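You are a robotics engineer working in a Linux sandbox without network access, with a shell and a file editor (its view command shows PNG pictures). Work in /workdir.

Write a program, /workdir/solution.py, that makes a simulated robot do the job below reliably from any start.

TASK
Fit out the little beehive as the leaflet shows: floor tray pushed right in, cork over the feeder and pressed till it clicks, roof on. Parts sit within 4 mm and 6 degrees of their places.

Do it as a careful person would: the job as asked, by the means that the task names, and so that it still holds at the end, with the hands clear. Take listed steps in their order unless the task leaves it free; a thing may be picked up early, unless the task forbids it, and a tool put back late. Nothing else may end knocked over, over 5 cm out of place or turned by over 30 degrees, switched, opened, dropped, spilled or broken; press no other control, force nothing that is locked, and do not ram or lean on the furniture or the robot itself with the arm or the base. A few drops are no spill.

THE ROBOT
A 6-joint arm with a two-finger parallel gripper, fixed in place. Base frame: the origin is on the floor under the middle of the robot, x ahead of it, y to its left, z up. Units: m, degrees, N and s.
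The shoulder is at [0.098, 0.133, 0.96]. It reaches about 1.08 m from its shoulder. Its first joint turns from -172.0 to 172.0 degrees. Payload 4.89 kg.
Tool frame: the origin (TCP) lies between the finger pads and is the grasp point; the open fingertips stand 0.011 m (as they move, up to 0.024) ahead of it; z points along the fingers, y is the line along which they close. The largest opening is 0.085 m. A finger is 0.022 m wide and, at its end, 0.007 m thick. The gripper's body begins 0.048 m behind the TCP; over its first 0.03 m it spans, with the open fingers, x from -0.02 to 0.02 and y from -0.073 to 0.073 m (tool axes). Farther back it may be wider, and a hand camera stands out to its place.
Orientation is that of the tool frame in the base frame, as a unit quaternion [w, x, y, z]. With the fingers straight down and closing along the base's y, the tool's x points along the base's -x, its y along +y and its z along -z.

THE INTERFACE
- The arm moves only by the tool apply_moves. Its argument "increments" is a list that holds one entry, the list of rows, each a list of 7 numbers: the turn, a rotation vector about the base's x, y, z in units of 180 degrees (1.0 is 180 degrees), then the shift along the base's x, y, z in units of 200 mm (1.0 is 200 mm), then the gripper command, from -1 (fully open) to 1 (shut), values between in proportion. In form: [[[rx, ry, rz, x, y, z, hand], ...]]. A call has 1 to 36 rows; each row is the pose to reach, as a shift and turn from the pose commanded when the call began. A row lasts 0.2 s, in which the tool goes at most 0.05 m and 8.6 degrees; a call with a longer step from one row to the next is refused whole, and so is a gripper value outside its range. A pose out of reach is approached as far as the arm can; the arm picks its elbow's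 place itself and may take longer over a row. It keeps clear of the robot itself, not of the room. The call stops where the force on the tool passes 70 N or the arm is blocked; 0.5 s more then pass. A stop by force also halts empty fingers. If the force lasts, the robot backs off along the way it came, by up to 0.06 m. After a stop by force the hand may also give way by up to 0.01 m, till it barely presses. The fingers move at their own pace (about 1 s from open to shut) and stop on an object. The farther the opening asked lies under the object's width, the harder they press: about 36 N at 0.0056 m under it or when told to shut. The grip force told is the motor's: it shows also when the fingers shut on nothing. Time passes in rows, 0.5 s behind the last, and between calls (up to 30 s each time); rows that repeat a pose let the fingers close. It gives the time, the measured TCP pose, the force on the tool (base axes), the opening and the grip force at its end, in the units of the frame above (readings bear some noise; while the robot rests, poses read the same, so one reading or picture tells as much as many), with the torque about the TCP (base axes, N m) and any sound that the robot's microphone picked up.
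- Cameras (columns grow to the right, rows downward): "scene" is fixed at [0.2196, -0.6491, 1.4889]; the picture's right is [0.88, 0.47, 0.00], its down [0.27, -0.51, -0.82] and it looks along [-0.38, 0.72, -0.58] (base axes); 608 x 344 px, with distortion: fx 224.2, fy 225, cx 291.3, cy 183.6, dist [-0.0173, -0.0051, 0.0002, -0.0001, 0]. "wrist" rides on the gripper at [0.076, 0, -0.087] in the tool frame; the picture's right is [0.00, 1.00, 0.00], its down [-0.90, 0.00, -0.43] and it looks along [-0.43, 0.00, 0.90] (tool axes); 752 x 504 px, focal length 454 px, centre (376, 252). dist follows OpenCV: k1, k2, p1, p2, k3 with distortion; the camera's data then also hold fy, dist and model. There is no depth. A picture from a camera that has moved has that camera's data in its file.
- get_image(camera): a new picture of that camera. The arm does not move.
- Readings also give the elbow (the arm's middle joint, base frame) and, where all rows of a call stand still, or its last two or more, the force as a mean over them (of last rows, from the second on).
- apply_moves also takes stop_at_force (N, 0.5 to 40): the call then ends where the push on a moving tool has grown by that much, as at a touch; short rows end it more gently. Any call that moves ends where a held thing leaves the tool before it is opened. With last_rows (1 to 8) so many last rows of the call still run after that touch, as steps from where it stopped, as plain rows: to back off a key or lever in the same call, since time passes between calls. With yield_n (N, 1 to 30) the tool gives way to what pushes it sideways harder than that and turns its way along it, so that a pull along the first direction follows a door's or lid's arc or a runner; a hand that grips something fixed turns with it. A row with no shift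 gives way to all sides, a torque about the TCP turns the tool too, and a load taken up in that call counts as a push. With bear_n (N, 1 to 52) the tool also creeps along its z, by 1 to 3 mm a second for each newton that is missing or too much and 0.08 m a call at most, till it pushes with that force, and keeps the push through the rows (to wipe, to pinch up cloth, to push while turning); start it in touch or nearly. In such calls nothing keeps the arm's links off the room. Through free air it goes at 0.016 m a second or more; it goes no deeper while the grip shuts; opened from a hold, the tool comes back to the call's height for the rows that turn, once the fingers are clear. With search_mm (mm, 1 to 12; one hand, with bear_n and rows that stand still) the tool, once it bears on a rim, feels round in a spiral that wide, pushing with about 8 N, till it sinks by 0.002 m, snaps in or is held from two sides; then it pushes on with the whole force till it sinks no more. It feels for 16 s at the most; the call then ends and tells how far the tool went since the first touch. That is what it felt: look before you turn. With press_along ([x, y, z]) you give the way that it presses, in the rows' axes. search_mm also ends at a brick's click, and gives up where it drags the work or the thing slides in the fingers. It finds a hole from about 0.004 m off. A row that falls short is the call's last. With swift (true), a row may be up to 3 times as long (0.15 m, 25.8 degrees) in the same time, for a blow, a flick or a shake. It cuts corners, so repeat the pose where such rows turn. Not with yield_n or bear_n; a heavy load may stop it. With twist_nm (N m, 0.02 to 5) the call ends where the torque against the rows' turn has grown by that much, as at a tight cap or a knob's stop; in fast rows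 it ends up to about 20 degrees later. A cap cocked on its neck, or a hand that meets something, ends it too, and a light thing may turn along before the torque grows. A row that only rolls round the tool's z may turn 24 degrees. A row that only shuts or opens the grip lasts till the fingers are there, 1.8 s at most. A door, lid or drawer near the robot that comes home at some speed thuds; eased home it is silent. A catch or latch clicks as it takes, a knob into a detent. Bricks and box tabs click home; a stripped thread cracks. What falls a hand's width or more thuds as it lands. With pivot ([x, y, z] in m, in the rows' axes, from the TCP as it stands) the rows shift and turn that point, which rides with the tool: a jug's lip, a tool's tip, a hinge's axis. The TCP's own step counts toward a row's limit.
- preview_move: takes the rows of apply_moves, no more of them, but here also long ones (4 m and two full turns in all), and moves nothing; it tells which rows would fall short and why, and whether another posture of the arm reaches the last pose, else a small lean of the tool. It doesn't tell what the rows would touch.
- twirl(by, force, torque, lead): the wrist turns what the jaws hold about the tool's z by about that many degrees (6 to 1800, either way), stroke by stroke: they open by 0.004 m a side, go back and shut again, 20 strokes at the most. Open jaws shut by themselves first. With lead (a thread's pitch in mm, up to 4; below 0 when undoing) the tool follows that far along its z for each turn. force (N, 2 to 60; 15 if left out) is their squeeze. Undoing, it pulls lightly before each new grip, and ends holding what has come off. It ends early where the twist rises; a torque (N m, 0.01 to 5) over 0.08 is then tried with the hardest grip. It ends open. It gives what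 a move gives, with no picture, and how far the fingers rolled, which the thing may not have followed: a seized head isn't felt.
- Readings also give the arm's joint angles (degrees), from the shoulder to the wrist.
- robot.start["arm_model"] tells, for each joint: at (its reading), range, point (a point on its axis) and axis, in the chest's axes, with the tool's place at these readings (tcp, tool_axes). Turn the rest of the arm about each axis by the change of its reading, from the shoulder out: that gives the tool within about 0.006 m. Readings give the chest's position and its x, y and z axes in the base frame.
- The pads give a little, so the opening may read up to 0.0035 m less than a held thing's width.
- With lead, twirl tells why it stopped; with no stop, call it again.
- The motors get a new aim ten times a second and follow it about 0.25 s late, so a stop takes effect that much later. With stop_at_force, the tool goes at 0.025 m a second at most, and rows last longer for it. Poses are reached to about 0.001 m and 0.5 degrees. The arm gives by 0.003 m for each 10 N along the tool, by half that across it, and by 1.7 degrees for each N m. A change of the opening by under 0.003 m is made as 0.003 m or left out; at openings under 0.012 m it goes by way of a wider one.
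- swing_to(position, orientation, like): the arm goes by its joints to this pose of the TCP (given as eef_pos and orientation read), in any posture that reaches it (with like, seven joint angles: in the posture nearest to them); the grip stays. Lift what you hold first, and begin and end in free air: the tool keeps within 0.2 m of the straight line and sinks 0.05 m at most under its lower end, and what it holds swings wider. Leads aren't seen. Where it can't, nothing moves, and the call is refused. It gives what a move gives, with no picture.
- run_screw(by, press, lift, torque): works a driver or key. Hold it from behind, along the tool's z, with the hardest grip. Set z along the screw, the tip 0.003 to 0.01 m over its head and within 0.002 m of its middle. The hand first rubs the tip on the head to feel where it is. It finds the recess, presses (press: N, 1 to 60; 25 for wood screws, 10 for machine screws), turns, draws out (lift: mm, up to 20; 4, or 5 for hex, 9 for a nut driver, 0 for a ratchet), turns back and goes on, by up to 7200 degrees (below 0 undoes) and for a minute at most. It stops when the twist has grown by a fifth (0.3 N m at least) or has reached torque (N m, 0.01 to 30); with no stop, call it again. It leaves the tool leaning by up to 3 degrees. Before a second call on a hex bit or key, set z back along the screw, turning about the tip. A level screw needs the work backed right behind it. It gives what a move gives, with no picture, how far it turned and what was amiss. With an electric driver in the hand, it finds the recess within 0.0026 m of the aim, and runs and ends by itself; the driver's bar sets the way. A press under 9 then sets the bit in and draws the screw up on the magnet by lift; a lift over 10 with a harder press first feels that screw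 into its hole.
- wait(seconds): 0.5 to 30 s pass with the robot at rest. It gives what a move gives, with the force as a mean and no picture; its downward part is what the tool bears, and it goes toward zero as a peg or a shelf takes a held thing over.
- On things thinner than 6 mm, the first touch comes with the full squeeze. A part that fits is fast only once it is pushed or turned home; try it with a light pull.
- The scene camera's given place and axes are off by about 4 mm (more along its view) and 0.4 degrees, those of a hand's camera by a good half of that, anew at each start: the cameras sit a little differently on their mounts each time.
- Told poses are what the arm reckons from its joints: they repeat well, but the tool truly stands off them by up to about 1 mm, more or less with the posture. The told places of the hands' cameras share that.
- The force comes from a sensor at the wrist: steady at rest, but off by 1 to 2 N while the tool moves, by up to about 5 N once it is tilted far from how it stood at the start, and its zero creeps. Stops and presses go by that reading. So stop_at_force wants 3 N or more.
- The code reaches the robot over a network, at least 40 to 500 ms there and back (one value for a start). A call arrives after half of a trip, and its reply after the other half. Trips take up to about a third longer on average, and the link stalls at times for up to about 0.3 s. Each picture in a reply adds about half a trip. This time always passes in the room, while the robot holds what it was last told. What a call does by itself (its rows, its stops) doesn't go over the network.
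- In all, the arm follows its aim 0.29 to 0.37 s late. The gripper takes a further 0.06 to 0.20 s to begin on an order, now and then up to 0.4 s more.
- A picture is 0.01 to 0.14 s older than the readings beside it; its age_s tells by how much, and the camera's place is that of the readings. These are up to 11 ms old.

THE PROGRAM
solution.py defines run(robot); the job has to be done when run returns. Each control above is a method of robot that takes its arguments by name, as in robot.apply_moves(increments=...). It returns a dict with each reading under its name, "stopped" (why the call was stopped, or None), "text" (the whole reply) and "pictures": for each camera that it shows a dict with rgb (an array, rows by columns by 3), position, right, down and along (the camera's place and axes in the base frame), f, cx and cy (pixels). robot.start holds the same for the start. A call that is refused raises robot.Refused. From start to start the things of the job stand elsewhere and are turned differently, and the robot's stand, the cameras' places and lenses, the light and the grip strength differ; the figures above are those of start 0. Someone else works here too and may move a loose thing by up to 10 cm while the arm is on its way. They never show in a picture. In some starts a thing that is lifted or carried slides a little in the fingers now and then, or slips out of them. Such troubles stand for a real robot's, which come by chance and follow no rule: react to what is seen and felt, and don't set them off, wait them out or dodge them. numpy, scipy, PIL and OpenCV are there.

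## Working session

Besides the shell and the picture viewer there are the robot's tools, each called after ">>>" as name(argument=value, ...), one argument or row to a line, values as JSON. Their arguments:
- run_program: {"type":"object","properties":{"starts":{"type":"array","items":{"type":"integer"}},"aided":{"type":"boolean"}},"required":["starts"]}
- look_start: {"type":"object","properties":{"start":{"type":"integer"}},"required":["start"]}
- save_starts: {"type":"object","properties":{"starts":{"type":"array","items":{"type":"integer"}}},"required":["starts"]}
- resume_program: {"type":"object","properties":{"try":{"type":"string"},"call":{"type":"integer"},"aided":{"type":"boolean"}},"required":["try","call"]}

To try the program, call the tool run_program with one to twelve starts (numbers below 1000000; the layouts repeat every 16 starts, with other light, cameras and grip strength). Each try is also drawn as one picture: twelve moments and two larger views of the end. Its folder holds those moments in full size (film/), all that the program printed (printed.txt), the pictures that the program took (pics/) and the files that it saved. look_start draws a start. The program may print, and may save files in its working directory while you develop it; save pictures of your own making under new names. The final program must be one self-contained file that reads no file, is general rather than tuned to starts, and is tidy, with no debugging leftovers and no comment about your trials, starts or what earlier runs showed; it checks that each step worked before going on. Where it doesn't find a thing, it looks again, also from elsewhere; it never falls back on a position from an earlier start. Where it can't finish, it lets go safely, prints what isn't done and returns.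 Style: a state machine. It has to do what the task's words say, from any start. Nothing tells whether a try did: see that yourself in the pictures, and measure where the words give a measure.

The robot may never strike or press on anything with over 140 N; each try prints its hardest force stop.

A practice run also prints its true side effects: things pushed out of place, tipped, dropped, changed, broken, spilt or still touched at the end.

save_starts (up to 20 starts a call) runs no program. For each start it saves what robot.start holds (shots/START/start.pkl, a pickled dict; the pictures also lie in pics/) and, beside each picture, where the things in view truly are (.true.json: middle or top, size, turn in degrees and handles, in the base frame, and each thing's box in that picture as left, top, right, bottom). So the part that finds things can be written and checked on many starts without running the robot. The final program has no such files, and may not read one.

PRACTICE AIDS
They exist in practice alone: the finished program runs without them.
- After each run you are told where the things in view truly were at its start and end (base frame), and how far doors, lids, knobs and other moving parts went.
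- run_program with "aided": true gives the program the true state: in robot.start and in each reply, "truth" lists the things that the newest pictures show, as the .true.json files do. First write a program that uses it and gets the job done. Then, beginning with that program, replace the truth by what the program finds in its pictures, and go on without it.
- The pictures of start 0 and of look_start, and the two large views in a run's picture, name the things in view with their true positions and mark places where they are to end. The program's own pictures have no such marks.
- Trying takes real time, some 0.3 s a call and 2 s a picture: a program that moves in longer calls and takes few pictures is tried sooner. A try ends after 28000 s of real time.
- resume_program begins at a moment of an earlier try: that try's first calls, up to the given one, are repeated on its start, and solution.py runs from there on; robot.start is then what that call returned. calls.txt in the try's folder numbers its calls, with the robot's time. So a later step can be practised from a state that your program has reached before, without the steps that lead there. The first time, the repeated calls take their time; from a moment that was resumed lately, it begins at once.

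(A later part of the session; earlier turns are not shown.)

```bash
cd /workdir; cat dev/p9_job.py
```

```text
# ---------------------------------------------------------------- the job

class Fitting:
    """How a part goes down into the hive (mm).

    Its seat, where it comes from, the heights over the seat at which it may catch, the points of it that have to be
    in line and how closely, how far over the seat it is let go where the fingers can't follow it down, how proud of
    that it may stop and still be in, how much higher it may be let go if it stops there twice, how widely to try
    round the seat if it catches, and how far toward the camera it is first held to show against a plain ground.
    """

    def __init__(self, seat, above, catches, points, tolerance, gap=0.0, proud=2.5, slack=0.0, leeway=1.0, aside=0.0):
        self.seat, self.above, self.catches, self.aside = seat, at_mm(*above), catches, aside * MM
        self.points, self.tolerance = np.array(points) * MM, tolerance * MM
        self.gap, self.proud, self.slack, self.nudges = gap, proud, slack, NUDGES * leeway

    def stations(self, seat):
        return [self.above @ seat, at_mm(0, 0, self.catches[0] + 5) @ seat, at_mm(0, 0, self.gap) @ seat]

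    def stages(self):
        """Heights for the way down, close together where the part could catch; a long way is cut before a late catch."""
        tops = [c + 5.0 for c, before in zip(self.catches, (np.inf, *self.catches)) if before - c > 40]
        for top, end in zip(tops, tops[1:] + [self.gap or -3.5]):
            heights = [top]
            while heights[-1] > end:
                step = 1.2 if any(-2 < heights[-1] - c < 6 for c in (*self.catches, 0)) else 4
                heights.append(max(heights[-1] - step, end))
            yield heights + [end]


NUDGES = np.array([(0, 0), (0, 0)] + [s * np.array(n) for n in ((0.5, 0.9), (0.9, -0.5), (0.4, -1.7), (1.7, 0.4), (1.3, 1.3), (1.3, -1.3))
                                      for s in (1, -1)])
FITTINGS = {
    "gate": Fitting(at_mm(ENTRANCE, -68.3, FLOOR) @ turn(X, 0.8), (0, -14, 48), (40,), [(-30, 0, 0), (30, 0, 0)], 0.35, slack=10),
    "excluder": Fitting(at_mm(GROOVE, 0, FLOOR), (0, 0, 132), (120, 113.5, 103), [(0, -55, 0), (0, 55, 0)], 0.35,
                        slack=16, aside=45),
    "feeder": Fitting(at_mm(FEEDER_BAY, 0, FLOOR), (0, 0, 132), (120, 113.5, 103), [(0, -55, 0), (0, 55, 0)], 0.5, slack=12),
    **{f"frame {i + 1}": Fitting(at_mm(x, 0, LEDGE - 92), (0, 0, 121), (109, 17, 10.5, 6), [(0, -61, 92), (0, 61, 92)], 0.4, gap=4.5)
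       for i, x in enumerate(FRAME_SLOTS[::-1])},
    "crown board": Fitting(at_mm(0, 0, BOARD_REST), (0, 0, 20), (6,), [(-115, 0, 0), (115, 0, 0)], 0.45, proud=0.8),
    "cork": Fitting(at_mm(FEED_HOLE, 0, BOARD_REST), (0, 0, 25), (6,), [(0, 0, 0)], 0.4),
    "roof": Fitting(at_mm(0, 0, 129), (0, 0, 45), (17,), [(-120, 0, 0), (120, 0, 0)], 0.55, leeway=(3, 2))}
TRAY_HOME, TRAY_LET_GO, TRAY_OUTSIDE = at_mm(-23.5, 0, 8), at_mm(-93, 0, 10), at_mm(-239, 0, 10.5)
TRAY_WAY = [at_mm(-245, 0, 120), at_mm(-245, 0, 10.5), TRAY_LET_GO]
TRAY_NUDGES = [(0, 0), (0, -2.2), (0, 2.5), (1, -1), (-1, 1)]


class Job(Hand):
    """The leaflet's steps. Each state's method tells whether its step is done, and is entered anew until it is."""

    def __init__(self, robot):
        super().__init__(robot)
        self.things, self.done = self.scene.things, set()
        self.hive, self.tray, self.gate, self.cork = (self.things[name] for name in ("hive", "floor tray", "gate", "cork"))

    def survey(self):
        scene, mount, views = self.scene, self.arm.mount, []
        for stations in (SURVEY, SECOND_SURVEY):
            views += self.sweep(stations)
            if scene.hue is None:
                scene.hue = table_hue(views)
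                line_up(mount, views)
                calibrate(mount, views, [])
            for thing in self.things.values():
                if thing.name == "rack":
                    large = [t for t in self.things.values() if t.pose is not None and t.shape.radius > 0.08 and t.holder is None]
                    for t, T in zip(large, calibrate(mount, views, [t.body for t in large])):
                        scene.place(t, T)
                if thing.pose is None and thing.holder is None and (T := scene.seek(thing, views)) is not None:
                    scene.place(thing, T)
            missing = [t.name for t in self.things.values() if t.pose is None and t.grasps]
            if not missing:
                scene.table = TableMap(views, scene.hue, scene.bodies())
                return True
        raise Trouble(f"not to be seen: {', '.join(missing)}")

    # the hive's place

    def fits(self, thing, grasp, stations, H, but=(), spare=0.0):
        """Whether the thing, held so, can go through these poses in the frame H of the hive."""
        way = [T @ grasp.pose for a, b in zip(stations, stations[1:]) for T in straight(H @ a, H @ b, 0.02)]
        if not self.arm.kinematics.reaches(way + [way[-1] @ shift(z=-0.04)]):
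            return False
        seated = [t for t in self.scene.contents(self.hive) if t is not thing]
        outside = self.scene.bodies(thing, self.hive, *seated, *but)
        inside = [(HIVE, H)] + [(t.shape, H @ t.seat) for t in seated]
        load = move(inv(grasp.pose), thing.shape.cage)
        return bool((self.scene.room(way, grasp.loosened, outside, load) > SNUG + (spare, spare, spare / 2)).all()
                    and (self.scene.room(way, grasp.loosened, inside) > SNUG).all())

    def pushes(self, H, spare=0.0):
        """Tool poses, in the tray's frame, with which the shut fingers can push it home."""
        bodies = self.scene.bodies(self.tray, self.hive) + [(HIVE, H)]
        for lean, roll in itertools.product((50, 42, 58), (180, 90, -90, 0)):
            ahead = 11 * np.cos(np.radians(lean)) if roll in (0, 180) else 7 * np.cos(np.radians(lean))
            P = at_mm(-105 - ahead, 0, 9) @ pointing(0, lean, roll) @ shift(z=-tip_ahead(0))
            way = straight(H @ at_mm(-12, 0, 0) @ TRAY_LET_GO @ P @ shift(z=-0.04), H @ TRAY_LET_GO @ P)
            if (self.scene.room(way + straight(way[-1], H @ TRAY_HOME @ P), 0.0, bodies) > SNUG + (0, spare, 0)).all():
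                yield P

    def suits(self, H, spare):
        """Whether the hive, standing at H, leaves room for the roof and the gate, and for the tray if that isn't in."""
        tray, gate, fitting, ease = self.tray, self.gate, FITTINGS["gate"], 0.15 if spare else 0.4
        return (self.scene.table.depth(move(H @ FITTINGS["roof"].seat, ROOF.cage)).min() > spare / 2 - MM
                and (tray.holder is self.hive
                     or any(self.fits(tray, g, TRAY_WAY, H, spare=spare) for g in tray.grasps if g.cost < ease)
                     and next(self.pushes(H, spare), None) is not None)
                and any(self.fits(gate, g, fitting.stations(fitting.seat), H, [tray], spare)
                        for g in gate.grasps if g.cost < ease and g.pose[2, 0] < 0))

    def place_for_hive(self):
        """The nearest pose for the hive that suits, stands clear of the rest and leaves the low parts within reach."""
        hive, scene = self.hive, self.scene
        x, y, yaw = *hive.pose[:2, 3], yaw_of(hive.pose)
        others = scene.bodies(hive, *scene.contents(hive))
        low = np.array([move(t.pose, t.grasps[0].pose[:3, 3]) for t in self.things.values()
                        if t.grasps and t.holder is None and t.shape.high[2] < 0.08]) * (1, 1, 0) + (0, 0, TABLE + 0.022)
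        cells = scene.free_cells(0.02, others, 0.08)[0]
        places = np.array([(*cell[:2], yaw + angle) for cell in cells for angle in range(-180, 180, 15)]).reshape(-1, 3)
        reach = np.linalg.norm(places[:, :2] - self.arm.kinematics.shoulder[:2], axis=1)
        cost = np.hypot(places[:, 0] - x, places[:, 1] - y) / 0.1 + np.abs(places[:, 2] - yaw) / 120 + np.abs(reach - 0.65) / 0.15
        for H in planars(places[np.argsort(cost)]):
            if (scene.is_free(HIVE, H, others) and HIVE.depth(move(inv(H), low)).min() > 0.06 and self.suits(H, 0.012)
                    and self.choose(hive, hive.pose, hive.grasps, lambda g: self.can_leave(hive, g, H))):
                return H
        return None

    def move_hive(self):
        """Carries the hive to a better place; tells whether there is one."""
        hive, H = self.hive, self.place_for_hive()
        note("hive to", H, hive.pose)
        if H is None or not self.pick(hive, hive.grasps, lambda g: self.can_leave(hive, g, H)):
            return False
        self.set_down(H)
        self.release(self.grasp.opening)
        self.scene.place(hive, H)
        return True

    def make_room(self):
        """Stands the hive where its tray slot and its front are free, and measures it and the camera's mount there."""
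        hive = self.hive
        if not self.suits(hive.pose, 0.004) and not self.move_hive():
            raise Trouble("there is no place for the hive")
        views = self.views_of(hive, 0.3, 3)
        if not self.verify(hive, views):
            return False
        self.scene.place(hive, calibrate(self.arm.mount, views, [hive.body])[0])
        note("mount", self.arm.mount.error * np.r_[[1000] * 3, [57.3] * 3], hive.pose)
        return self.suits(hive.pose, 0.0)

    # getting hold of a part

    def take(self, thing, usable):
        """Gets the thing into the hand with a grasp for which usable is true, laying it anew first as often as it takes."""
        for _ in range(12):
            if (self.held is thing or self.pick(thing, thing.grasps, usable)) and usable(self.grasp) and not self.unsure():
                return
            around = [(thing.middle[:2], thing.shape.radius + 0.08)]
            if thing.shape is not EXCLUDER:
                moved = self.lay_anew(thing, list(itertools.islice(filter(usable, sorted(thing.grasps, key=lambda g: g.cost)), 30)))
            elif not (moved := self.grip_anew(thing)) and abs(thing.pose[2, 0]) > 0.75:
                lane = self.lane_to_edge(thing)
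                note("lane", lane[::3])
                moved = self.slide_along(thing, lane)
                if thing.middle[2] < TABLE + 0.012:
                    around = [(point, thing.shape.radius + 0.015) for point in lane]
            if not moved:
                self.clear_ground(thing, around)
        raise Trouble(f"the {thing.name} doesn't come to lie so that it can be taken")

    def clear_ground(self, thing, circles):
        """Moves one loose neighbour of the thing out of these circles: the one that reaches farthest into them, if it can."""
        scene = self.scene
        beside = [t for t in scene.loose(thing) if t.shape is ROOF
                  or np.any((np.abs(move(inv(t.pose), thing.middle) - t.shape.middle) > t.shape.high - t.shape.middle)[:2])]
        try:
            scene.kept = circles
            for other in sorted((t for t in beside if scene.intrusion(*t.body) > 0), key=lambda t: -scene.intrusion(*t.body)):
                note("clear", other, scene.intrusion(*other.body))
                if self.move_hive() if other is self.hive else self.lay_anew(other, other.grasps):
                    self.verify(self.hive, self.views_of(self.hive, 0.3, 2))
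                    return self.expect(thing, thing.pose)
        finally:
            scene.kept = []
        raise Trouble(f"the {thing.name} can't be taken")

    # bringing it to the hive

    def tool_for(self, station):
        """The tool's pose with which the thing in the hand stands at this pose in the hive's frame."""
        return self.hive.pose @ station @ inv(self.hold)

    def offset(self, seat, T):
        """Where the pose T lies from a seat in the hive."""
        return inv(seat) @ inv(self.hive.pose) @ T

    def sight_of_hive(self, tool):
        """How many of the hive's edge points that show from here past the load fix its place, in the weaker direction."""
        k = self.view.seen_from(tool).visible(*self.hive.body, self.in_sight(tool, self.hive))
        return np.sum(1 - np.abs(HIVE.tangents[k, :2]), 0).min()

    def peek(self, tool):
        """Measures the hive from a place beside this pose, where the load doesn't hide it."""
        bodies, best = self.scene.bodies(self.held), (25, None)
        for radius, rise in itertools.product((0.05, 0.09, 0.14, 0.2), (0.003, 0.04)):
            for T in (shift(x, y, rise) @ tool for x, y in circle(0, 0, radius, 12)):
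                if self.scene.room([T], self.arm.opening, bodies, self.load()).min() > 0.01:
                    worth = min(self.sight_of_hive(T), 120) / (1 + 4 * radius + self.scene.hazard(T, self.load()) / 3)
                    best = max(best, (worth, T), key=lambda b: b[0])
        if best[1] is not None:
            self.travel(best[1])
            self.check_load()
            if not self.refit(self.hive, [self.view]):
                raise Trouble("the hive isn't where it was")

    def hover(self, station):
        """Brings what is held to a pose by the hive, and makes sure there of the hive; tells whether the grasp has held."""
        grasp, blind = self.grasp, self.sight_of_hive(self.tool_for(station)) < 45
        note("sight", self.sight_of_hive(self.tool_for(station)))
        if blind and self.held is not self.tray:
            self.peek(self.tool_for(station))
        for _ in range(3):
            if self.grasp is grasp and np.dot(apart(self.arm.aim, self.tool_for(station)), (1, MM)) > 3 * MM:
                self.travel(self.tool_for(station))
            self.check_load()
            if self.grasp is not grasp:
                return False
            if not self.refit(self.hive, [self.view], sigmas=(0.5, 0.5, 0.3, 0.03, 0.03, 0.3) if blind else None) and not blind:
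                raise Trouble("the hive isn't where it was")
            if np.dot(apart(self.arm.aim, self.tool_for(station)), (1, MM)) < 12 * MM:
                return True
        raise Trouble(f"the {self.held.name} can't be brought in line")

    # the floor tray

    def in_slot(self):
        """Whether the tray lies in its slot, however far; if so, it goes with the hive from now on."""
        off = self.offset(TRAY_HOME, self.tray.pose)
        inside = -0.195 < off[0, 3] < 0.005 and np.abs(off[1:3, 3]).max() < 7 * MM and apart(off, UPRIGHT)[1] < 6
        self.tray.holder, self.tray.seat = self.hive if inside else None, shift(min(off[0, 3], 0)) @ TRAY_HOME
        return inside

    def insert_tray(self):
        tray, hive = self.tray, self.hive
        if self.held is None and self.in_slot():
            return True
        if self.held is None and not self.suits(hive.pose, 0.0):
            self.make_room()
        self.take(tray, lambda g: self.fits(tray, g, TRAY_WAY, hive.pose))
        for nudge in TRAY_NUDGES:
            aside = at_mm(0, *nudge)
            if not self.hover(TRAY_WAY[1]):
                return False
            outside = self.tool_for(aside @ TRAY_OUTSIDE)
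            self.go([outside], speed=0.03)
            self.arm.settle(outside, move(self.hold, [(0.105, 0, 0), (-0.1, 0, 0)]), 0.7 * MM, (1, 1, 0.5))
            tray.haunts.append(hive.pose @ at_mm(0, 0, -2) @ TRAY_LET_GO)
            self.feel(self.tool_for(aside @ TRAY_LET_GO), 0.02)
            note("tray in", self.offset(TRAY_LET_GO, self.arm.tool @ self.hold))
            inside = self.offset(TRAY_LET_GO, self.arm.tool @ self.hold)[0, 3] > -4 * MM
            if inside and self.refit(hive, [self.look()]):
                self.release(self.grasp.loosened)
                tray.holder, tray.seat = hive, inv(hive.pose) @ tray.pose
                return True
            self.go([outside], speed=0.04)
            if inside:
                raise Trouble("the hive isn't where it was")
            self.peek(outside)
        raise Trouble("the floor tray doesn't go into its slot")

    def push_tray(self):
        tray, hive = self.tray, self.hive
        P = next(self.pushes(hive.pose), None)
        if P is None:
            raise Trouble("there is no room to push the floor tray")
        start = at_mm(tray.seat[0, 3] / MM - 8, 0, 11) @ P
        self.visit(hive.pose @ start @ shift(z=-0.04), 0.0)
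        if not self.verify(hive, [self.look()]):
            return False
        self.go([hive.pose @ start], speed=0.06)
        self.feel(hive.pose @ at_mm(3, 0, 3) @ TRAY_HOME @ P, 0.012)
        felt = self.offset(TRAY_HOME, self.arm.tool @ inv(P))[0, 3]
        back = shift(*(-0.012 * hive.pose[:3, 0])) @ self.arm.aim
        self.go([back, back @ shift(z=-0.07)], speed=0.06)
        self.arm.open_to(WIDEST)
        tray.seat = shift(min(felt, 0)) @ TRAY_HOME
        views = [self.look()]
        if not (self.refit(hive, views) and self.refit(tray, views, sigmas=(6, 1, 1, 0.3, 0.3, 0.5))):
            self.verify(hive, self.views_of(hive, 0.3, 2))
            self.verify(tray, self.views_of(tray, 0.3, 2))
        note("tray home", felt, self.offset(TRAY_HOME, tray.pose))
        if not self.in_slot():
            self.done.discard("put the floor tray in")
        return tray.holder is hive and tray.seat[0, 3] > TRAY_HOME[0, 3] - 1.5 * MM

    # the parts that go in from above

    def insert_gate(self):
        if self.held is None and not self.suits(self.hive.pose, 0.0):
            self.make_room()
        return self.insert("gate")

    def insert(self, name):
        """Takes a part and sets it into the first free seat for its kind, unless it has come to lie in one."""
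        thing, hive = self.things[name], self.hive
        base = self.things["crown board"].seat @ inv(FITTINGS["crown board"].seat) if thing is self.cork else UPRIGHT
        taken = [t.seat for t in self.scene.contents(hive) if t.shape is thing.shape and t is not thing]
        free = [f for n, f in FITTINGS.items() if self.things[n].shape is thing.shape and all(apart(f.seat, S)[0] > 0.01 for S in taken)]
        fitting = free[0]

        def seat_for(grasp):
            seats = sorted((base @ fitting.seat @ T for T in thing.turns), key=lambda S: self.effort(hive.pose @ S @ grasp.pose))
            return next((S for S in seats if self.fits(thing, grasp, fitting.stations(S), hive.pose)), None)

        for seat in (base @ f.seat @ T for f in free for T in thing.turns):
            if self.held is None and np.all(np.less(apart(hive.pose @ seat, thing.pose), (4 * MM, 16))) and self.sits(thing, seat):
                return True
        self.take(thing, lambda g: seat_for(g) is not None)
        self.arm.clicked &= thing is not self.cork
        return self.lower(thing, fitting, seat_for(self.grasp))

    def effort(self, tool):
        """How far the joints have to turn to this pose."""
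        now, then = self.arm.kinematics.joints([self.arm.aim, tool])
        return np.nan_to_num(np.abs(then - now).max(), nan=360)

    def descend(self, fitting, seat, nudge):
        """Lowers what is held toward its seat, measuring anew before each later stage; tells at what height (mm) it ends."""
        for stage, heights in enumerate(fitting.stages()):
            if stage:
                self.check_load()
                self.refit(self.hive, [self.view], sigmas=(2, 2, 1, 0.03, 0.03, 1))
            way = [self.tool_for(at_mm(*nudge, h) @ seat) for h in heights]
            if stage and np.any(np.greater(apart(self.arm.aim, way[0]), (12 * MM, 3))):
                break
            self.go(way[:1], speed=0.05)
            self.arm.settle(way[0], move(self.hold, fitting.points), fitting.tolerance)
            stopped = self.arm.run(way[1:], stop_at_force=4)
            self.check_hold()
            if stopped:
                break
        note("lowered", self.held, self.offset(seat, self.arm.tool @ self.hold))
        return self.offset(seat, self.arm.tool @ self.hold)[2, 3] / MM

    def lower(self, thing, fitting, seat):
        """Sets the thing in the hand into its seat, trying round it if it catches, lets go and checks how it sits."""
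        blocked, aside = 0, shift(*(fitting.aside * (seat @ self.grasp.pose)[:2, 0]))
        for tries, nudge in enumerate(fitting.nudges):
            if not self.hover(aside @ fitting.above @ seat):
                return False
            thing.haunts.append(self.hive.pose @ seat)
            height = self.descend(fitting, seat, nudge)
            if height < fitting.gap + fitting.proud + fitting.slack * (tries > 0):
                self.release(self.grasp.loosened)
                return self.sits(thing, seat)
            self.go([shift(z=(fitting.catches[0] + 5 - height) * MM) @ self.arm.aim, self.tool_for(fitting.above @ seat)], speed=0.05)
            blocked += np.abs(np.subtract(fitting.catches, height)).min() > 3
            if thing.shape is EXCLUDER and (blocked == 2 or tries == 5):
                self.grip_anew(thing)
                return False
            if blocked == 4:
                break
        raise Trouble(f"the {thing.name} doesn't go in")

    def sits(self, thing, seat):
        """Whether the part is seen in its seat, at a first look or else in more pictures of the hive."""
        hive, stood, views = self.hive, self.hive.pose, []
        for again in (False, True):
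            thing.holder, thing.seat = hive, seat
            self.scene.place(hive, stood)
            if again or thing.shape is ROOF:
                views += self.views_of(hive, 0.3, 2)
            else:
                views += self.views_of(thing, 0.3) if thing.shape is BOARD else [self.look()]
            self.refit(hive, views)
            seen = self.refit(thing, views, sigmas=(1.5, 1.5, 1.5, 0.5, 0.5, 1))
            off = self.offset(seat, thing.pose)
            note("sits", thing, seen, off)
            level = apart(off, UPRIGHT)[1] < 4.5 or thing is self.cork
            if seen and level and np.abs(off[:2, 3]).max() < 3.5 * MM and -6 < off[2, 3] / MM < FITTINGS[thing.name].proud + 0.6:
                thing.seat = inv(hive.pose) @ thing.pose if thing.shape in (BOARD, CORK) else seat
                return True
        thing.holder, thing.lost = None, not seen
        return False

    def press_cork(self):
        hive, cork = self.hive, self.cork
        top = shift(*cork.seat[:2, 3], BOARD_REST * MM + 18 * MM)
        P = min((top @ pointing(0, 0, roll) @ shift(z=-tip_ahead(0)) for roll in range(0, 360, 30)), key=lambda T: self.effort(hive.pose @ T))
        self.travel(hive.pose @ at_mm(0, 0, 50) @ P)
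        if not self.verify(hive, [self.look()]):
            return False
        self.arm.open_to(0)
        self.go([hive.pose @ at_mm(0, 0, 12) @ P], speed=0.05)
        for force in (22, 34):
            self.feel(hive.pose @ at_mm(0, 0, -16) @ P, 0.005, force)
            note("press", force, self.offset(P, self.arm.tool), self.arm.force)
            if self.arm.clicked:
                break
        self.go([hive.pose @ at_mm(0, 0, 80) @ P], speed=0.06)
        self.arm.open_to(WIDEST)
        self.verify(hive, self.views_of(hive, 0.3, 2))
        return self.arm.clicked

    def inspect(self):
        """Looks the hive over from three sides; what shows of its parts has to be in place."""
        hive, views = self.hive, self.views_of(self.hive, 0.3, 3)
        if not self.verify(hive, views):
            return False
        for name, step in (("floor tray", "push the floor tray home"), ("gate", "put the gate in"), ("roof", "put the roof on")):
            part = self.things[name]
            if self.refit(part, views, sigmas=(2, 2, 2, 1, 1, 1)):
                distance, angle = apart(hive.pose @ part.seat, part.pose)
                note("inspect", part, self.offset(part.seat, part.pose))
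                if distance > 4 * MM or angle > 6:
                    part.seat = inv(hive.pose) @ part.pose
                    self.done.discard(step)
                    return False
        return True

    # troubles

    def recover(self):
        """Brings the hand out of touch, and lets go of what it holds where that is safe."""
        rise = 0.01 if self.held is not None else 0.12
        self.arm.follow([self.scene.raised(self.arm.aim, min(self.arm.aim[2, 3] + rise, TABLE + 0.35))], speed=0.04)
        try:
            if self.held is not None:
                self.put_back()
        except Trouble:
            if self.held is not None:
                self.arm.follow([shift(z=-0.4) @ self.arm.aim], speed=0.02, stop_at_force=4)
                self.release(self.grasp.opening)

    def resume(self):
        """After a trouble, finds what was lost and makes sure of the hive before the step is taken again."""
        if self.scene.table is not None:
            for thing in self.things.values():
                if thing.lost:
                    self.find(thing)
                else:
                    thing.missed = []
            self.verify(self.hive, self.views_of(self.hive, 0.3, 2))

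    def leave_off(self):
        """Takes the hand up out of the way."""
        self.arm.follow([self.scene.raised(self.arm.aim, TABLE + 0.35)], speed=0.1)


STATES = {"look over the table": Job.survey,
          "make room round the hive": Job.make_room,
          "put the floor tray in": Job.insert_tray,
          "push the floor tray home": Job.push_tray,
          "put the gate in": Job.insert_gate,
          **{f"put the {name} in": functools.partial(Job.insert, name=name) for name in list(FITTINGS)[1:-1]},
          "press the cork till it clicks": Job.press_cork,
          "put the roof on": functools.partial(Job.insert, name="roof"),
          "check the hive": Job.inspect}
TRIES = 12


def run(robot):
    """Always enters the first state that isn't done; a state may find that an earlier one has to be done again."""
    job, tries, troubled = Job(robot), collections.Counter(), False
    while (left := [state for state in STATES if state not in job.done]) and tries[left[0]] < TRIES:
        state = left[0]
        tries[state] += 1
        note("STATE", state)
        try:
            if troubled:
                job.resume()
            troubled = False
            if STATES[state](job):
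                job.done.add(state)
        except (Trouble, robot.Refused) as trouble:
            print(f"While trying to {state}: {trouble}.")
            note("TROUBLE", trouble)
            troubled = True
            job.recover()
    job.leave_off()
    print(f"Not done: {'; '.join(left)}." if left else "The hive is fitted out.")
```

```bash
cd /workdir; cat dev/p8_skills.py | head -270
```

```text
# ---------------------------------------------------------------- looking, taking and setting down

STANDOFF, SPAN, OVERHANG = 0.09, 0.04, 27
SLIDES = sorted(((length * direction, angle) for length in (0.04, 0.07, 0.11, 0.16, 0.23) for direction in circle(0, 0, 1, 16)
                 for angle in (0, 30, -30, 60, -60, 100, -100)), key=lambda s: round(np.linalg.norm(s[0]) + abs(s[1]) / 900, 4))
SNUG = np.array([0.5, 5, 2]) * MM
SURVEY = ([(b, 1.0, 0.58, 55) for b in (-14, 12, 38, 64)] + [(b, 0.6, 0.5, 74) for b in (72, 46, 20, -6)]
          + [(b, 0.42, 0.42, 86) for b in (15, 55)])
SECOND_SURVEY = [(b, 0.85, 0.48, 72) for b in (-28, -3, 22, 47, 72)] + [(b, 0.48, 0.45, 85) for b in (60, 25, -10)]


class Hand:
    """The robot's skills: it looks at things, takes them, carries them and lets them go."""

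    def __init__(self, robot):
        self.arm = Arm(robot)
        self.scene = Scene(self.arm.kinematics)
        self.view = None
        self.held = self.hold = self.taken = self.grasp = self.origin = self.source = None

    def unsure(self):
        """Whether the excluder is held otherwise than planned; it shows only edge on, too little to go by."""
        return self.held.shape is EXCLUDER and self.grasp not in self.held.grasps

    def load(self, sag=0):
        """Points of the tool frame that stand for what is held, and for how far it may sag or have turned in the fingers."""
        if self.held is None:
            return None
        shape, tip = self.held.shape, shift(z=0.015)
        lever = abs(np.cross(move(inv(tip) @ self.hold, shape.middle), self.arm.aim[2, :3])[1])
        angles = np.linspace(-sag, sag, 5) if sag and (lever > 0.04 and shape in (FRAME, FEEDER) or self.unsure()) else [0]
        return np.vstack([move(tip @ turn(Y, angle) @ inv(tip) @ self.hold, shape.cage) for angle in angles])

    def obstacles(self):
        """The bodies that aren't being carried."""
        return self.scene.bodies() if self.held is None else self.scene.bodies(self.held, *self.scene.contents(self.held))

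    def in_sight(self, tool, *but):
        """The bodies that may hide others, with the one in the hand at this pose of the tool."""
        carried = [] if self.held in (None, *but) else [(self.held.shape, tool @ self.hold)]
        return self.scene.bodies(self.held, *but) + carried

    # moving

    def go(self, way, **options):
        """Follows a way that should be free."""
        stopped = self.arm.follow(way, **options)
        self.check_hold()
        if stopped:
            raise Trouble(f"the arm was stopped: {stopped}")

    def feel(self, target, speed, force=4.0):
        """Goes slowly toward a pose; tells whether something was in the way."""
        stopped = self.arm.follow([target], speed=speed, spin=10, stop_at_force=force)
        self.check_hold()
        return bool(stopped)

    def check_hold(self):
        if self.held is not None and self.arm.opening < max(0.6 * self.grasp.width - MM, 0.8 * MM):
            thing, self.held = self.held, None
            thing.pose, thing.lost = self.scene.fallen(thing, self.arm.tool @ self.hold), True
            raise Trouble(f"the {thing.name} slipped out of the fingers")

    def travel(self, target):
        """Goes to a pose by a way round the things, with as much room to spare as there is."""
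        if not self.arm.kinematics.reaches([self.arm.aim], at_ease=False):
            self.lift(0.0)
        if self.held is None:
            roomy = [(0.05, 6, 0), (0.025, 50, 0)]
        else:
            roomy = [(0.045, 50, 20)] * self.unsure() + [(0.02, 50, 36), (0.02, 50, 12)]
        for margin, count, sag in (*roomy, (0.01, 100, 0), (0.004, 100, 0)):
            way = self.scene.route(self.arm.aim, target, self.arm.opening, self.obstacles(), self.load(sag), margin, count)
            if way is not None:
                return self.go(way, speed=0.2 if self.held is None else 0.14)
        raise Trouble("there is no free way")

    def visit(self, target, opening):
        """Takes the empty hand to a pose and this opening, by a way with the fingers no wider than they need be."""
        if opening < self.arm.opening:
            self.arm.open_to(opening)
        self.travel(target)
        self.arm.open_to(opening)

    def lift(self, height):
        self.go([self.scene.raised(self.arm.aim, self.arm.aim[2, 3] + height)], speed=0.05)

    # looking

    def look(self):
        self.view = self.arm.picture()
        return self.view

    def sweep(self, stations):
        """Pictures from high above the table, toward points given by their bearing and range from the robot."""
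        kinematics, views = self.arm.kinematics, []
        for bearing, reach, distance, pitch in stations:
            target = viewing(move(planar(*kinematics.shoulder[:2], bearing), (reach, 0, 0)), distance, bearing, pitch)
            if self.scene.table is None:
                self.go(kinematics.links(np.linspace(*kinematics.joints([self.arm.aim, target]), 30))[-1])
            else:
                self.travel(target)
            self.arm.open_to(WIDEST)
            views.append(self.look())
        return views

    def views_of(self, thing, distance, count=1):
        """Pictures from where much of the thing shows, the later ones from other sides."""
        bodies, options, views = self.scene.bodies(), [], []
        now = self.arm.kinematics.joints(self.arm.aim)[0]
        for heading, pitch, extra in itertools.product(range(0, 360, 30), (85, 65, 50, 38), (0, 0.08)):
            T = viewing(thing.middle, distance + extra, heading, pitch)
            if self.scene.room([T], WIDEST, bodies).min() > 0.025:
                shown = 0 if thing.lost else len(self.view.seen_from(T).visible(*thing.body, self.in_sight(T, thing)))
                effort = np.abs(self.arm.kinematics.joints(T)[0] - now).max() / 700 + 2 * extra + abs(pitch - 65) / 150
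                options.append(((shown + 1) * (1 - effort), T))
        while options and len(views) < count:
            T = max(options, key=lambda o: o[0])[1]
            options = [o for o in options if apart(o[1], T)[1] > 70]
            self.visit(T, WIDEST)
            views.append(self.look())
        return views

    def refit(self, thing, views, start=None, sigmas=None):
        """Follows the thing's pose in new pictures; tells whether it is still about where it was."""
        T = thing.pose if start is None else start
        if sigmas is None and abs(T[2, 3] - TABLE) < 2.5 * MM and tilt_of(T) < 2:
            T, sigmas = levelled(T), (8, 8, 0.3, 0.03, 0.03, 5)
        elif sigmas is None and thing.holder is not None:
            T, sigmas = planar(*T[:2, 3], yaw_of(T), T[2, 3]), (3, 5, 1, 0.1, 2, 2)
        pivot = UPRIGHT if sigmas else inv(T) @ shift(*move(T, thing.centre))
        sigmas = sigmas or (5, 5, 5 if len(views) > 1 or thing.shape is GATE else 0.15, 3, 3, 3)
        T, match, count = search(views, thing.shape, T, sigmas, self.in_sight(self.arm.tool, thing), pivot)
        note("refit", thing, T, match, count)
        if match < 0.36 + 0.22 * np.exp(-count / 300) or count < 20:
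            return False
        self.scene.place(thing, T)
        return True

    def spot(self, thing, views, near):
        """Tries to make out a thing in these pictures: in its holder, where it has been or was bound, or elsewhere."""
        if thing.holder is not None:
            if (self.refit(thing.holder, views) or self.spot(thing.holder, views, near)) and self.refit(thing, views):
                return True
            thing.holder = None
        for other in self.scene.things.values():
            if other is not thing and other.pose is not None and other.holder is None and not other.lost:
                if sum(view.pixels(other.middle)[2] for view in views) > 1 and not self.refit(other, views) and not other.grasps:
                    T = self.scene.seek(other, views, other.middle)
                    self.scene.place(other, other.pose if T is None else T)
        guesses = [self.scene.seek(thing, views, near)] if self.scene.looks(thing)[1] is not None else []
        T = self.scene.seek_anyhow(thing, views, near, guesses + thing.haunts) if thing.grasps else guesses[0]
        if T is not None:
            self.scene.place(thing, T)
        return T is not None

    def find(self, thing):
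        """Looks for a thing that isn't where it was: round its last place, then all over the table; then from close by."""
        near, thing.lost = thing.middle, True
        views = self.views_of(thing, 0.38, 4)
        if not (self.spot(thing, views, near)
                or any(self.spot(thing, self.sweep(stations), None) for stations in (SURVEY, SECOND_SURVEY))):
            raise Trouble(f"the {thing.name} isn't to be seen")
        thing.haunts = [thing.pose]
        if not self.spot(thing, views + self.views_of(thing, 0.17 + thing.shape.radius, 3), thing.middle):
            thing.lost = True
            raise Trouble(f"the {thing.name} can't be made out")
        note("found", thing, thing.pose)

    def verify(self, thing, views):
        """Makes sure of a thing's pose; tells whether these pictures were enough."""
        if thing.holder is not None:
            self.refit(thing.holder, views)
        if self.refit(thing, views):
            return True
        self.find(thing)
        return False

    def check_load(self):
        """Measures in a new picture how the thing sits in the fingers; far from the planned grasp, that is a new grasp.

        It has likeliest stayed as it was or slid down; any other change needs better proof.
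        """
        thing, view = self.held, self.look()
        down = turn(Y, np.degrees(np.arctan2(-view.tool[2, 0], -view.tool[2, 2])))
        pivot, was = inv(self.hold) @ shift(z=0.015) @ down, view.tool @ self.taken
        best, score, points = search([view], thing.shape, was, thing.play * (0.06, 1, 0.06, 1, 0.03, 1), (), pivot, 2)
        proven = thing.shape is EXCLUDER and np.prod(edge_match([view], EXCLUDER, best, among=EXCLUDER_ENDS)) > 34
        note("hold", thing, best, score, points, inv(pivot) @ inv(was) @ best @ pivot)
        guesses = [(0.2, 1, self.hold @ pivot @ shift(z=0.005) @ inv(pivot)), (1, 1, self.hold), (1, 1, inv(self.grasp.pose)),
                   (2.5, 2.5, self.hold), (2.5, 2.5, None), (5, 5, self.hold), (1, 1, None)]
        for across, along, start in [] if proven else guesses:
            start = best if start is None else view.tool @ start
            T, match, count = search([view], thing.shape, start, thing.play * (across, 1, along, 1, across, 1), (), pivot)
            off = inv(pivot) @ inv(was) @ T @ pivot
            oddness = (abs(off[0, 3]) + max(-off[2, 3], 0)) / MM + apart(off, UPRIGHT)[1]
            merit = match * min(count / max(points, 1), 1) ** 0.8 - 0.04 - 0.04 * np.log1p(oddness / 2)
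            if merit > score and count > 20:
                note("slid", thing, match, count, off)
                best, score, self.taken = T, merit, inv(view.tool) @ T
            if score > 0.62 and across >= 1:
                break
        self.hold = inv(view.tool) @ best
        if np.any(np.greater(apart(inv(self.hold), self.grasp.pose), (7 * MM, 9))):
            self.grasp = self.grasp.held_at(inv(self.hold))

    # taking and setting down

    def way_in(self, T, grasp, bodies):
        """How the open hand can come to this grasp of a thing at T: from what offset, with what room; or None."""
        at = T @ grasp.entry
        if (self.arm.kinematics.reaches([at]) and (self.scene.room([at], grasp.opening, bodies) > SNUG).all()
                and self.scene.room([at], grasp.width + 2 * MM, bodies[:-1])[0] > 0):
            along = -at[:3, 2]
            over = self.scene.raised(at, at[2, 3] + 0.07)[:3, 3] - at[:3, 3]
            for back in (STANDOFF * along, (STANDOFF * along + over) / 2, over):
                room = self.scene.room(straight(shift(*back) @ at, at), grasp.opening, bodies)
                if (room > SNUG).all() and abs(back @ at[:3, 1]) < 0.03:
                    return back, room
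        return None

    def choose(self, thing, T, grasps, usable=bool, but=()):
        """The best grasp that the thing allows at the pose T and for which usable is true, and the offset to come from."""
        bodies = self.scene.bodies(thing, *but) + [(thing.shape, T)]
        joints = self.arm.kinematics.joints([self.arm.aim] + [T @ g.entry for g in grasps])
        costs = [g.cost for g in grasps] + np.maximum(1 - joints[1:, 2] / 30, 0) / 2 + np.abs(joints[1:] - np.nan_to_num(joints[0])).max(1) / 900
        best, choice = np.inf, None
        for i in np.argsort(costs):
            if costs[i] < best and not thing.has_missed(grasps[i]) and (way := self.way_in(T, grasps[i], bodies)) is not None:
                cost = costs[i] + max(0.0, 1 - way[1][1] / 0.02) / 2
                if cost < best and usable(grasps[i]):
                    best, choice = cost, (grasps[i], way[0])
        return choice

    def pick(self, thing, grasps, usable):
        """Lifts the thing with a grasp for which usable is true; tells False if there is none."""
        if thing.lost:
            self.find(thing)
        for _ in range(5):
            choice, before = self.choose(thing, thing.pose, grasps, usable), thing.pose
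            if choice is None:
                return False
            grasp, back = choice
            note("grasp", thing, grasp.pose, grasp.cost, back)
            self.visit(shift(*back) @ thing.pose @ grasp.entry, grasp.opening)
            if self.verify(thing, [self.look()]) and np.all(np.less(apart(before @ grasp.pose, thing.pose @ grasp.pose), (6 * MM, 6))):
                self.close_on(thing, grasp, back)
                self.draw_out()
                return True
        raise Trouble(f"the {thing.name} doesn't stay where it is seen")

    def close_on(self, thing, grasp, back):
        at = thing.pose @ grasp.entry
        near = shift(*(0.032 * unit(back))) @ at
        self.go([near], speed=0.1)
        self.arm.settle(near, [(0, 0, 0.03)], 0.7 * MM, (1, 1, 1))
        _, match, count = search([self.look()], *thing.body, (1.5,) * 6, self.scene.bodies(thing), keep=0)
        note("near", match, count)
        if (match > 0.4 or count < 20) and (not self.feel(at, 0.02, 6) or apart(self.arm.tool, at)[0] < 2.5 * MM):
            self.origin, self.source = thing.pose, thing.holder
            if self.shut(thing, grasp):
                return
            thing.missed += [grasp.entry] * (grasp.cost > 1)
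        thing.lost = True
        self.go([shift(*back) @ at], speed=0.1)
        raise Trouble(f"the fingers missed the {thing.name}")

    def shut(self, thing, grasp):
```

```bash
cd /workdir; cat dev/p8_skills.py | tail -n +271
```

```text
        """Closes the fingers; tells whether they hold the thing, and opens them again if not."""
        self.arm.open_to(0.0)
        note("grip", thing, self.arm.opening, self.arm.reply["gripper_force"], self.arm.force)
        if max(grasp.width - 4.5 * MM, 0.8 * MM) < self.arm.opening < grasp.width + (5 + apart(grasp.entry, grasp.pose)[1] / 3) * MM:
            self.held, self.grasp = thing, grasp
            self.hold = self.taken = inv(self.arm.tool) @ thing.pose
            thing.holder, thing.haunts, thing.missed = None, [thing.pose], []
            return True
        self.arm.open_to(grasp.opening)
        return False

    def draw_out(self):
        """Lifts what is held until it is clear of all else, by the way that grazes least, and looks at the hold."""
        start, bodies, clear, options = self.arm.aim, self.obstacles(), 0.035 if self.unsure() else 0.015, []
        lengths = np.arange(0, 0.2, 0.005)[:, None]
        slants = [unit((x, y, z)) for z in (2, 0.7) for x, y in circle(0, 0, 1, 8)]
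        for direction, upright in itertools.product([Z, -start[:3, 2], *slants], (0.025, 0)):
            offsets = np.minimum(lengths, upright) * Z + np.maximum(lengths - upright, 0) * direction
            way = np.array([shift(*offset) @ start for offset in offsets])
            room = self.scene.clearances(way, self.arm.opening, bodies, self.load())
            end = np.argmax((room[:, 2] > clear) & (offsets[:, 2] > 0.024) | (lengths[:, 0] == lengths.max()))
            if self.arm.kinematics.reaches(way[:end + 1], at_ease=False):
                grazing = np.maximum(np.minimum(room[0], 0) - room[:end + 1], 0).sum()
                options.append((lengths[end, 0] + 10 * grazing + 0.02 * (upright == 0) + 0.05 * (direction[2] < 0.99), way[:end + 1]))
        way = min(options, key=lambda o: o[0], default=(0, [self.scene.raised(start, start[2, 3] + 0.03)]))[1]
        note("draw out", inv(shift(*start[:3, 3])) @ shift(*way[-1][:3, 3]))
        self.go(way, speed=0.025, stop_at_force=25)
        self.check_load()

    def release(self, opening):
        """Lets go, and draws the fingers back."""
        thing, self.held = self.held, None
        self.scene.place(thing, self.arm.tool @ self.hold)
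        self.arm.open_to(opening)
        self.go([self.arm.aim @ shift(z=-0.03), self.scene.raised(self.arm.aim @ shift(z=-STANDOFF), 0)], speed=0.08)
        thing.haunts = [thing.pose]

    def can_leave(self, thing, grasp, T):
        """Whether the thing, held so, can be set down at the pose T."""
        at = T @ grasp.pose
        way = [shift(z=0.03) @ at, shift(z=1.5 * MM) @ at, at @ shift(z=-0.04), at @ shift(z=-STANDOFF)]
        bodies = self.scene.bodies(thing, *self.scene.contents(thing))
        return bool((self.scene.room(way, grasp.opening, bodies) > SNUG + (0, 6 * MM, 0)).all())

    def set_down(self, T):
        """Brings what is held down on the table at the pose T."""
        self.travel(shift(z=0.012) @ T @ inv(self.hold))
        self.feel(shift(z=-4 * MM) @ T @ inv(self.hold), 0.008)

    def put_back(self):
        """Returns what is held to where it was taken from, trying to both sides if it catches on the way down."""
        thing, tool = self.held, self.origin @ inv(self.hold)
        self.travel(shift(z=0.03) @ tool)
        for aside in (0, 1.6, -1.6, 3.2, -3.2, 4.8, -4.8, 6.4, -6.4, 0):
            above = shift(z=0.03) @ tool @ at_mm(0, aside, 0)
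            self.go([above], speed=0.04)
            self.arm.settle(above, move(self.hold, thing.shape.middle[None]), 0.5 * MM)
            self.feel(shift(z=-0.04) @ above, 0.008)
            if self.arm.tool[2, 3] < tool[2, 3] + 0.012:
                break
        self.release(self.grasp.opening)
        thing.holder, thing.lost = self.source, True

    def free_spots(self, thing, goal):
        """Poses on the table for a thing on its way to a goal, the roomiest and handiest first."""
        points, room = self.scene.free_cells(0.03, self.scene.bodies(thing), 0.055)
        reach, to_thing, to_goal = (np.linalg.norm((points - p)[:, :2], axis=1)
                                    for p in (self.arm.kinematics.shoulder, thing.middle, goal))
        cost = 0.5 * np.abs(reach - 0.62) + 0.3 * (to_thing + to_goal) - 4 * np.minimum(room, thing.shape.radius + 0.04)
        chosen = []
        for point in points[np.argsort(cost)]:
            if all(np.linalg.norm(point - c) > 0.07 for c in chosen):
                chosen.append(point)
        near = [thing.middle[:2] + offset for radius in (0.05, 0.1, 0.16) for offset in circle(0, 0, radius, 10)]
        return [planar(*point[:2], yaw) for point in chosen[:16] + near for yaw in range(0, 360, 30)]

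    def landings(self, thing, wanted):
        """For each lay of the thing, a function that tells for a grasp where to let go and where the thing will rest.

        It is to rest where one of the wanted grasps can be had, or one for the lay to follow; a poor grasp takes it
        no farther than need be.
        """
        spots, others = np.array(self.free_spots(thing, self.scene.things["hive"].middle)), self.scene.bodies(thing)
        way, reach = (np.linalg.norm(spots[:, :2, 3] - p[:2], axis=1) for p in (thing.middle, self.arm.kinematics.shoulder))
        nearest = np.argsort(way + 2 * np.maximum(reach - 0.88, 0), kind="stable")

        @functools.cache
        def serving(lay):
            return list(itertools.islice((g for g in sorted(lay.grasps, key=lambda g: g.cost) if landing(lay, g)), 60))

        @functools.cache
        def free(lay, i):
            return self.scene.is_free(thing.shape, spots[i] @ lay.rest, others)

        @functools.cache
        def suits(lay, i):
            return self.choose(thing, spots[i] @ lay.rest, wanted if lay.then is None else serving(lay.then))

        @functools.cache
        def landing(lay, grasp):
            for T in (T @ alike for T in lay.releases for alike in thing.turns):
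                if grasp.clears_table(T):
                    within = ~np.isnan(self.arm.kinematics.joints(spots @ T @ grasp.pose, True)[:, 0])
                    for i in nearest if grasp.cost > 0.6 else range(len(spots)):
                        if within[i] and free(lay, i) and self.can_leave(thing, grasp, spots[i] @ T) and suits(lay, i):
                            return spots[i] @ T, spots[i] @ lay.rest
            return None

        return [(lay, functools.partial(landing, lay)) for lay in thing.lays]

    def lay_anew(self, thing, wanted):
        """Lays or slides the thing so that one of the wanted grasps can be had, or a step toward that; tells whether it could."""
        landings = self.landings(thing, wanted)

        def handy(T):
            return self.scene.is_free(thing.shape, T, self.scene.bodies(thing)) and (
                self.choose(thing, T, wanted) or any(self.choose(thing, T, lay.grasps, landing) for lay, landing in landings))

        if self.held is None and not any(self.pick(thing, lay.grasps, landing) for lay, landing in landings):
            return self.drag(thing, SLIDES, handy)
        T, after = next(filter(None, (landing(self.grasp) for _, landing in landings)), (None, None))
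        if T is None:
            raise Trouble(f"the {thing.name} can't be laid down as it is held")
        note("lay", thing, T, after)
        self.set_down(T)
        self.release(min(self.grasp.opening + 15 * MM, WIDEST))
        self.expect(thing, after)
        return True

    def expect(self, thing, T):
        """Looks at a thing that should have come to rest at the pose T."""
        thing.pose, thing.haunts = T, [T]
        self.verify(thing, self.views_of(thing, 0.2 + thing.shape.radius, 2))

    def drag(self, thing, slides, handy):
        """Presses two fingertips on a thing that lies about flat, and slides it; tells whether it could.

        It takes the first of the slides (a shift and a turn) that is free and ends at a pose for which handy is true.
        """
        T, middle, bodies = thing.pose, thing.middle, self.scene.bodies(thing)
        axis = np.abs(T[2, :3]).argmax()
        normal = T[:3, axis] * np.sign(T[2, axis])
        top = middle + normal * (thing.shape.high - thing.shape.middle)[axis]
        flat = shift(z=TABLE) @ resting(thing.shape, shift(*middle) @ twist(np.r_[0, 0, 0, np.cross(normal, Z)]) @ shift(*-middle) @ T)
        presses = [shift(*top) @ shift(z=11 * MM * np.sin(np.radians(abs(lean)))) @ pointing(heading, lean) @ shift(z=-tip_ahead(SPAN))
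                   for lean in (0, 15, -15, 30, -30, 45) for heading in range(0, 360, 20)]
        presses = [P for P in presses if normal[2] > 0.75 and abs(P[:3, 1] @ normal) < 0.12
                   and (self.scene.room(straight(shift(z=0.06) @ P, P), SPAN, bodies) > SNUG).all()]
        tips = hand_spheres(SPAN)[:FINGER_SPHERES, :3]
        tips = tips[tips[:, 2] == tips[:, 2].max()]
        for offset, angle in slides if presses else []:
            steps = np.array([shift(*(middle[:2] + t * offset)) @ turn(Z, t ** 2 * angle) @ shift(*-middle[:2])
                              for t in np.linspace(0, 1, int(np.linalg.norm(offset) / 0.008) + 4)])
            gaps = self.scene.gaps(np.array([move(M @ T, thing.shape.cage) for M in steps]), bodies, table=False).min(1)
            if gaps.min() > min(gaps[0], 0) - 2 * MM and handy(steps[-1] @ flat):
                P = next((P for P in presses if self.scene.table.beyond(move(steps[-1] @ P, tips)).max() < -0.011
                          and (self.scene.room(steps @ P, SPAN, bodies) > SNUG).all()), None)
                if P is not None:
                    break
        else:
            return False
        note("drag", thing, offset, angle, P)
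        self.visit(shift(z=0.06) @ P, SPAN)
        self.go([shift(z=0.008) @ P], speed=0.05)
        self.feel(shift(z=-0.012) @ P, 0.008, 3)
        self.arm.follow(steps @ self.arm.aim, speed=0.008 if normal[2] < 0.99 else 0.02, spin=12, bear_n=5, press_along=[0, 0, -1])
        note("dragged", self.arm.force, self.arm.tool)
        self.arm.aim = self.arm.tool
        self.lift(0.06)
        self.expect(thing, steps[-1] @ flat)
        return True

    def lane_to_edge(self, sheet):
        """The way for the excluder, lying flat, to where it stands over the table's near edge and a level hand can take it."""
        scene, table, goals = self.scene, self.scene.table, []
        if table.edge is None:
            table.find_edge(self.sweep(SURVEY[4:]), self.arm.kinematics.shoulder[:2])
        outer = [g for g in sheet.lays[0].grasps if g.pose[2, 3] > 0.1 and g.pose[2, 2] < -0.4]
        for along in np.arange(-0.9, 0.9, 0.025):
            T = table.edge @ at_mm(OVERHANG - 111, along / MM, 2) @ turn(Y, 90)
            if (table.margin(move(T, -0.02 * Z)) > 0.08
                    and scene.gaps(move(T, EXCLUDER.cage), scene.bodies(*scene.loose()), table=False).min() > 0.01
                    and (choice := self.choose(sheet, T, outer, but=scene.loose()))):
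                goals.append((*move(T, EXCLUDER.middle)[:2], 0.15 * choice[0].cost))
        if not goals:
            raise Trouble(f"there is no place at the table's edge for the {sheet.name}")
        return scene.lane(sheet, np.array(goals)[:, :2], np.array(goals)[:, 2])

    def slide_along(self, sheet, lane):
        """Slides the excluder as far along its lane as it will go in one stroke, square to the table's edge if that may be."""
        square = (yaw_of(self.scene.table.edge) - yaw_of(sheet.pose @ turn(Z, 90)) + 45) % 90 - 45
        offsets = lane - sheet.middle[:2]
        slides = [(offsets[0], square)] if np.linalg.norm(offsets[0]) + abs(square) * MM > 0.012 else []
        slides += [(offset, angle) for offset in offsets[1:] if np.linalg.norm(offset) > 0.035 for angle in (square, 0, 25, -25)]
        slides += [(offset + aside, angle) for offset in offsets[2:] if np.linalg.norm(offset) > 0.07
                   for aside in circle(0, 0, 0.04, 8) for angle in (0, 40, -40)]
        return self.drag(sheet, slides, lambda T: True)

    def standing(self, sheet, grasp):
        """Where the excluder, held so, can stand on one of its edges, and the grasp nearest to its top to be had there; or None."""
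        others, spots = self.scene.bodies(sheet), self.free_spots(sheet, self.scene.things["hive"].middle)
        goals = sorted(sheet.grasps, key=lambda g: g.cost)[:2] + corner_grasps()
        for goal, lay in itertools.product((g for g in goals if g.pose[0, 1] * grasp.pose[0, 1] > 0), sheet.lays):
            way = np.array([shift(z=0.03) @ lay.rest @ grasp.pose, *(lay.rest @ straight(grasp.pose, goal.pose))])
            for spot in spots if way[:, 2, 2].max() < -0.4 else []:
                if (self.scene.is_free(sheet.shape, spot @ lay.rest, others)
                        and (self.scene.room(spot @ way, goal.opening, others) > SNUG + 6 * MM).all()):
                    return spot @ lay.rest, goal
        return None

    def grip_anew(self, sheet):
        """Stands the excluder on the table, where it levels itself between the loosened fingers, and moves them toward its top.

        Tells whether it could be taken for that.
        """
        if self.held is None and not self.pick(sheet, sheet.lays[0].grasps, functools.partial(self.standing, sheet)):
            return False
        T, goal = self.standing(sheet, self.grasp) or (None, None)
        if T is None:
            raise Trouble(f"the {sheet.name} can't be stood up as it is held")
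        note("lay", sheet, T, goal.pose)
        self.travel(shift(z=0.025) @ T @ inv(self.hold))
        self.feel(shift(z=-0.02) @ T @ inv(self.hold), 0.008, 10)
        self.held, sheet.pose, sheet.lost = None, T, True
        self.arm.open_to(0.013)
        self.go([T @ goal.pose], speed=0.02, spin=15)
        if not self.shut(sheet, goal):
            raise Trouble(f"the {sheet.name} has fallen over")
        self.scene.place(sheet, search([self.look()], EXCLUDER, T, (0.5, 6, 0.2, 0.03, 0.5, 0.5))[0] if tilt_of(T) < 1 else T)
        self.hold = self.taken = inv(self.arm.tool) @ sheet.pose
        self.source = self.scene.things["rack"]
        self.origin = self.source.pose @ at_mm(RACK_SHEET, 0, 8)
        self.draw_out()
        return True
```

```bash
cd /workdir; ls runs | tail -15; cat dev/lg.sh; cat dev/ev.sh; grep -n "frame\|TROUBLE\|STATE\|clear" runs/049_start164/log.txt | grep -n "found\|TROUBLE\|STATE\|clear\|sits" | cut -c1-220 | head -50
```

```text
048_start5
048_start6
048_start8
049_start158
049_start159
049_start160
049_start161
049_start162
049_start163
049_start164
049_start165
049_start166
049_start167
049_start168
049_start169
#!/bin/bash
# lg.sh RUNPATTERN FROM [TO] : log excerpt
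for R in /workdir/runs/$1*; do echo "== $(basename $R)"; sed -n "/${2:-STATE}/,${3:+/$3/}${3:+p}$([ -z "$3" ] && echo '$p')" $R/log.txt | grep -v "settle\|refit hive\|near 0.[5-9]\|grasp " | cut -c1-150; done
#!/bin/bash
# ev.sh RUN [FROM [TO]] : events only
for R in /workdir/runs/$1*; do echo "== $(basename $R)"; sed -n "/${2:-STATE}/,${3:+/$3/}${3:+p}$([ -z "$3" ] && echo '$p')" $R/log.txt | grep "DROP\|TROUBLE\|found\| lay \|drag\|grip \|lowered\|sits\|tray in\|reply\|near 0.[0-3]\|anyhow.* 0\.[0-4][0-9]* \[" | cut -c1-${W:-135}; done
1:1:#1 v-1 t0 STATE look over the table
2:2:#21 v9 t29 STATE make room round the hive
3:13:#41 v15 t92 STATE put the floor tray in
4:27:#63 v20 t144 STATE push the floor tray home
5:32:#71 v22 t165 STATE put the gate in
6:42:#83 v25 t205 TROUBLE the gate slipped out of the fingers
7:43:#84 v25 t209 STATE put the gate in
8:82:#139 v44 t371 STATE put the excluder in
9:100:#165 v49 t424 STATE put the feeder in
10:119:#187 v55 t472 STATE put the frame 1 in
19:138:#206 v61 t510 sits frame 1 True [0.4 -0.4 2.0|0.1 0.1 0.0]
20:139:#206 v61 t510 STATE put the frame 2 in
29:158:#227 v67 t552 sits frame 2 True [-0.0 -1.2 1.8|0.1 -0.0 -0.1]
30:159:#227 v67 t552 STATE put the frame 3 in
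39:178:#251 v73 t598 sits frame 3 True [-0.1 -0.6 2.2|0.1 -0.0 0.1]
40:179:#251 v73 t598 STATE put the frame 4 in
47:196:#270 v78 t637 TROUBLE the frame 4 slipped out of the fingers
48:197:#271 v78 t641 STATE put the frame 4 in
51:208:#286 v85 t685 found frame 4 [609.3 91.7 777.7|1.0 -2.2 53.0]
52:210:#290 v87 t716 clear roof 0.02879
54:222:#318 v96 t782 TROUBLE the frame 4 can't be taken
55:223:#319 v96 t791 STATE put the frame 4 in
57:227:#324 v99 t798 sits frame 4 True [1.6 -0.2 1.8|0.1 -0.7 -0.0]
58:228:#324 v99 t798 STATE put the crown board in
59:244:#346 v104 t842 STATE put the cork in
60:262:#364 v109 t879 STATE press the cork till it clicks
61:267:#375 v112 t905 STATE put the roof on
62:278:#386 v116 t929 STATE put the roof on
63:287:#405 v119 t964 STATE check the hive
```

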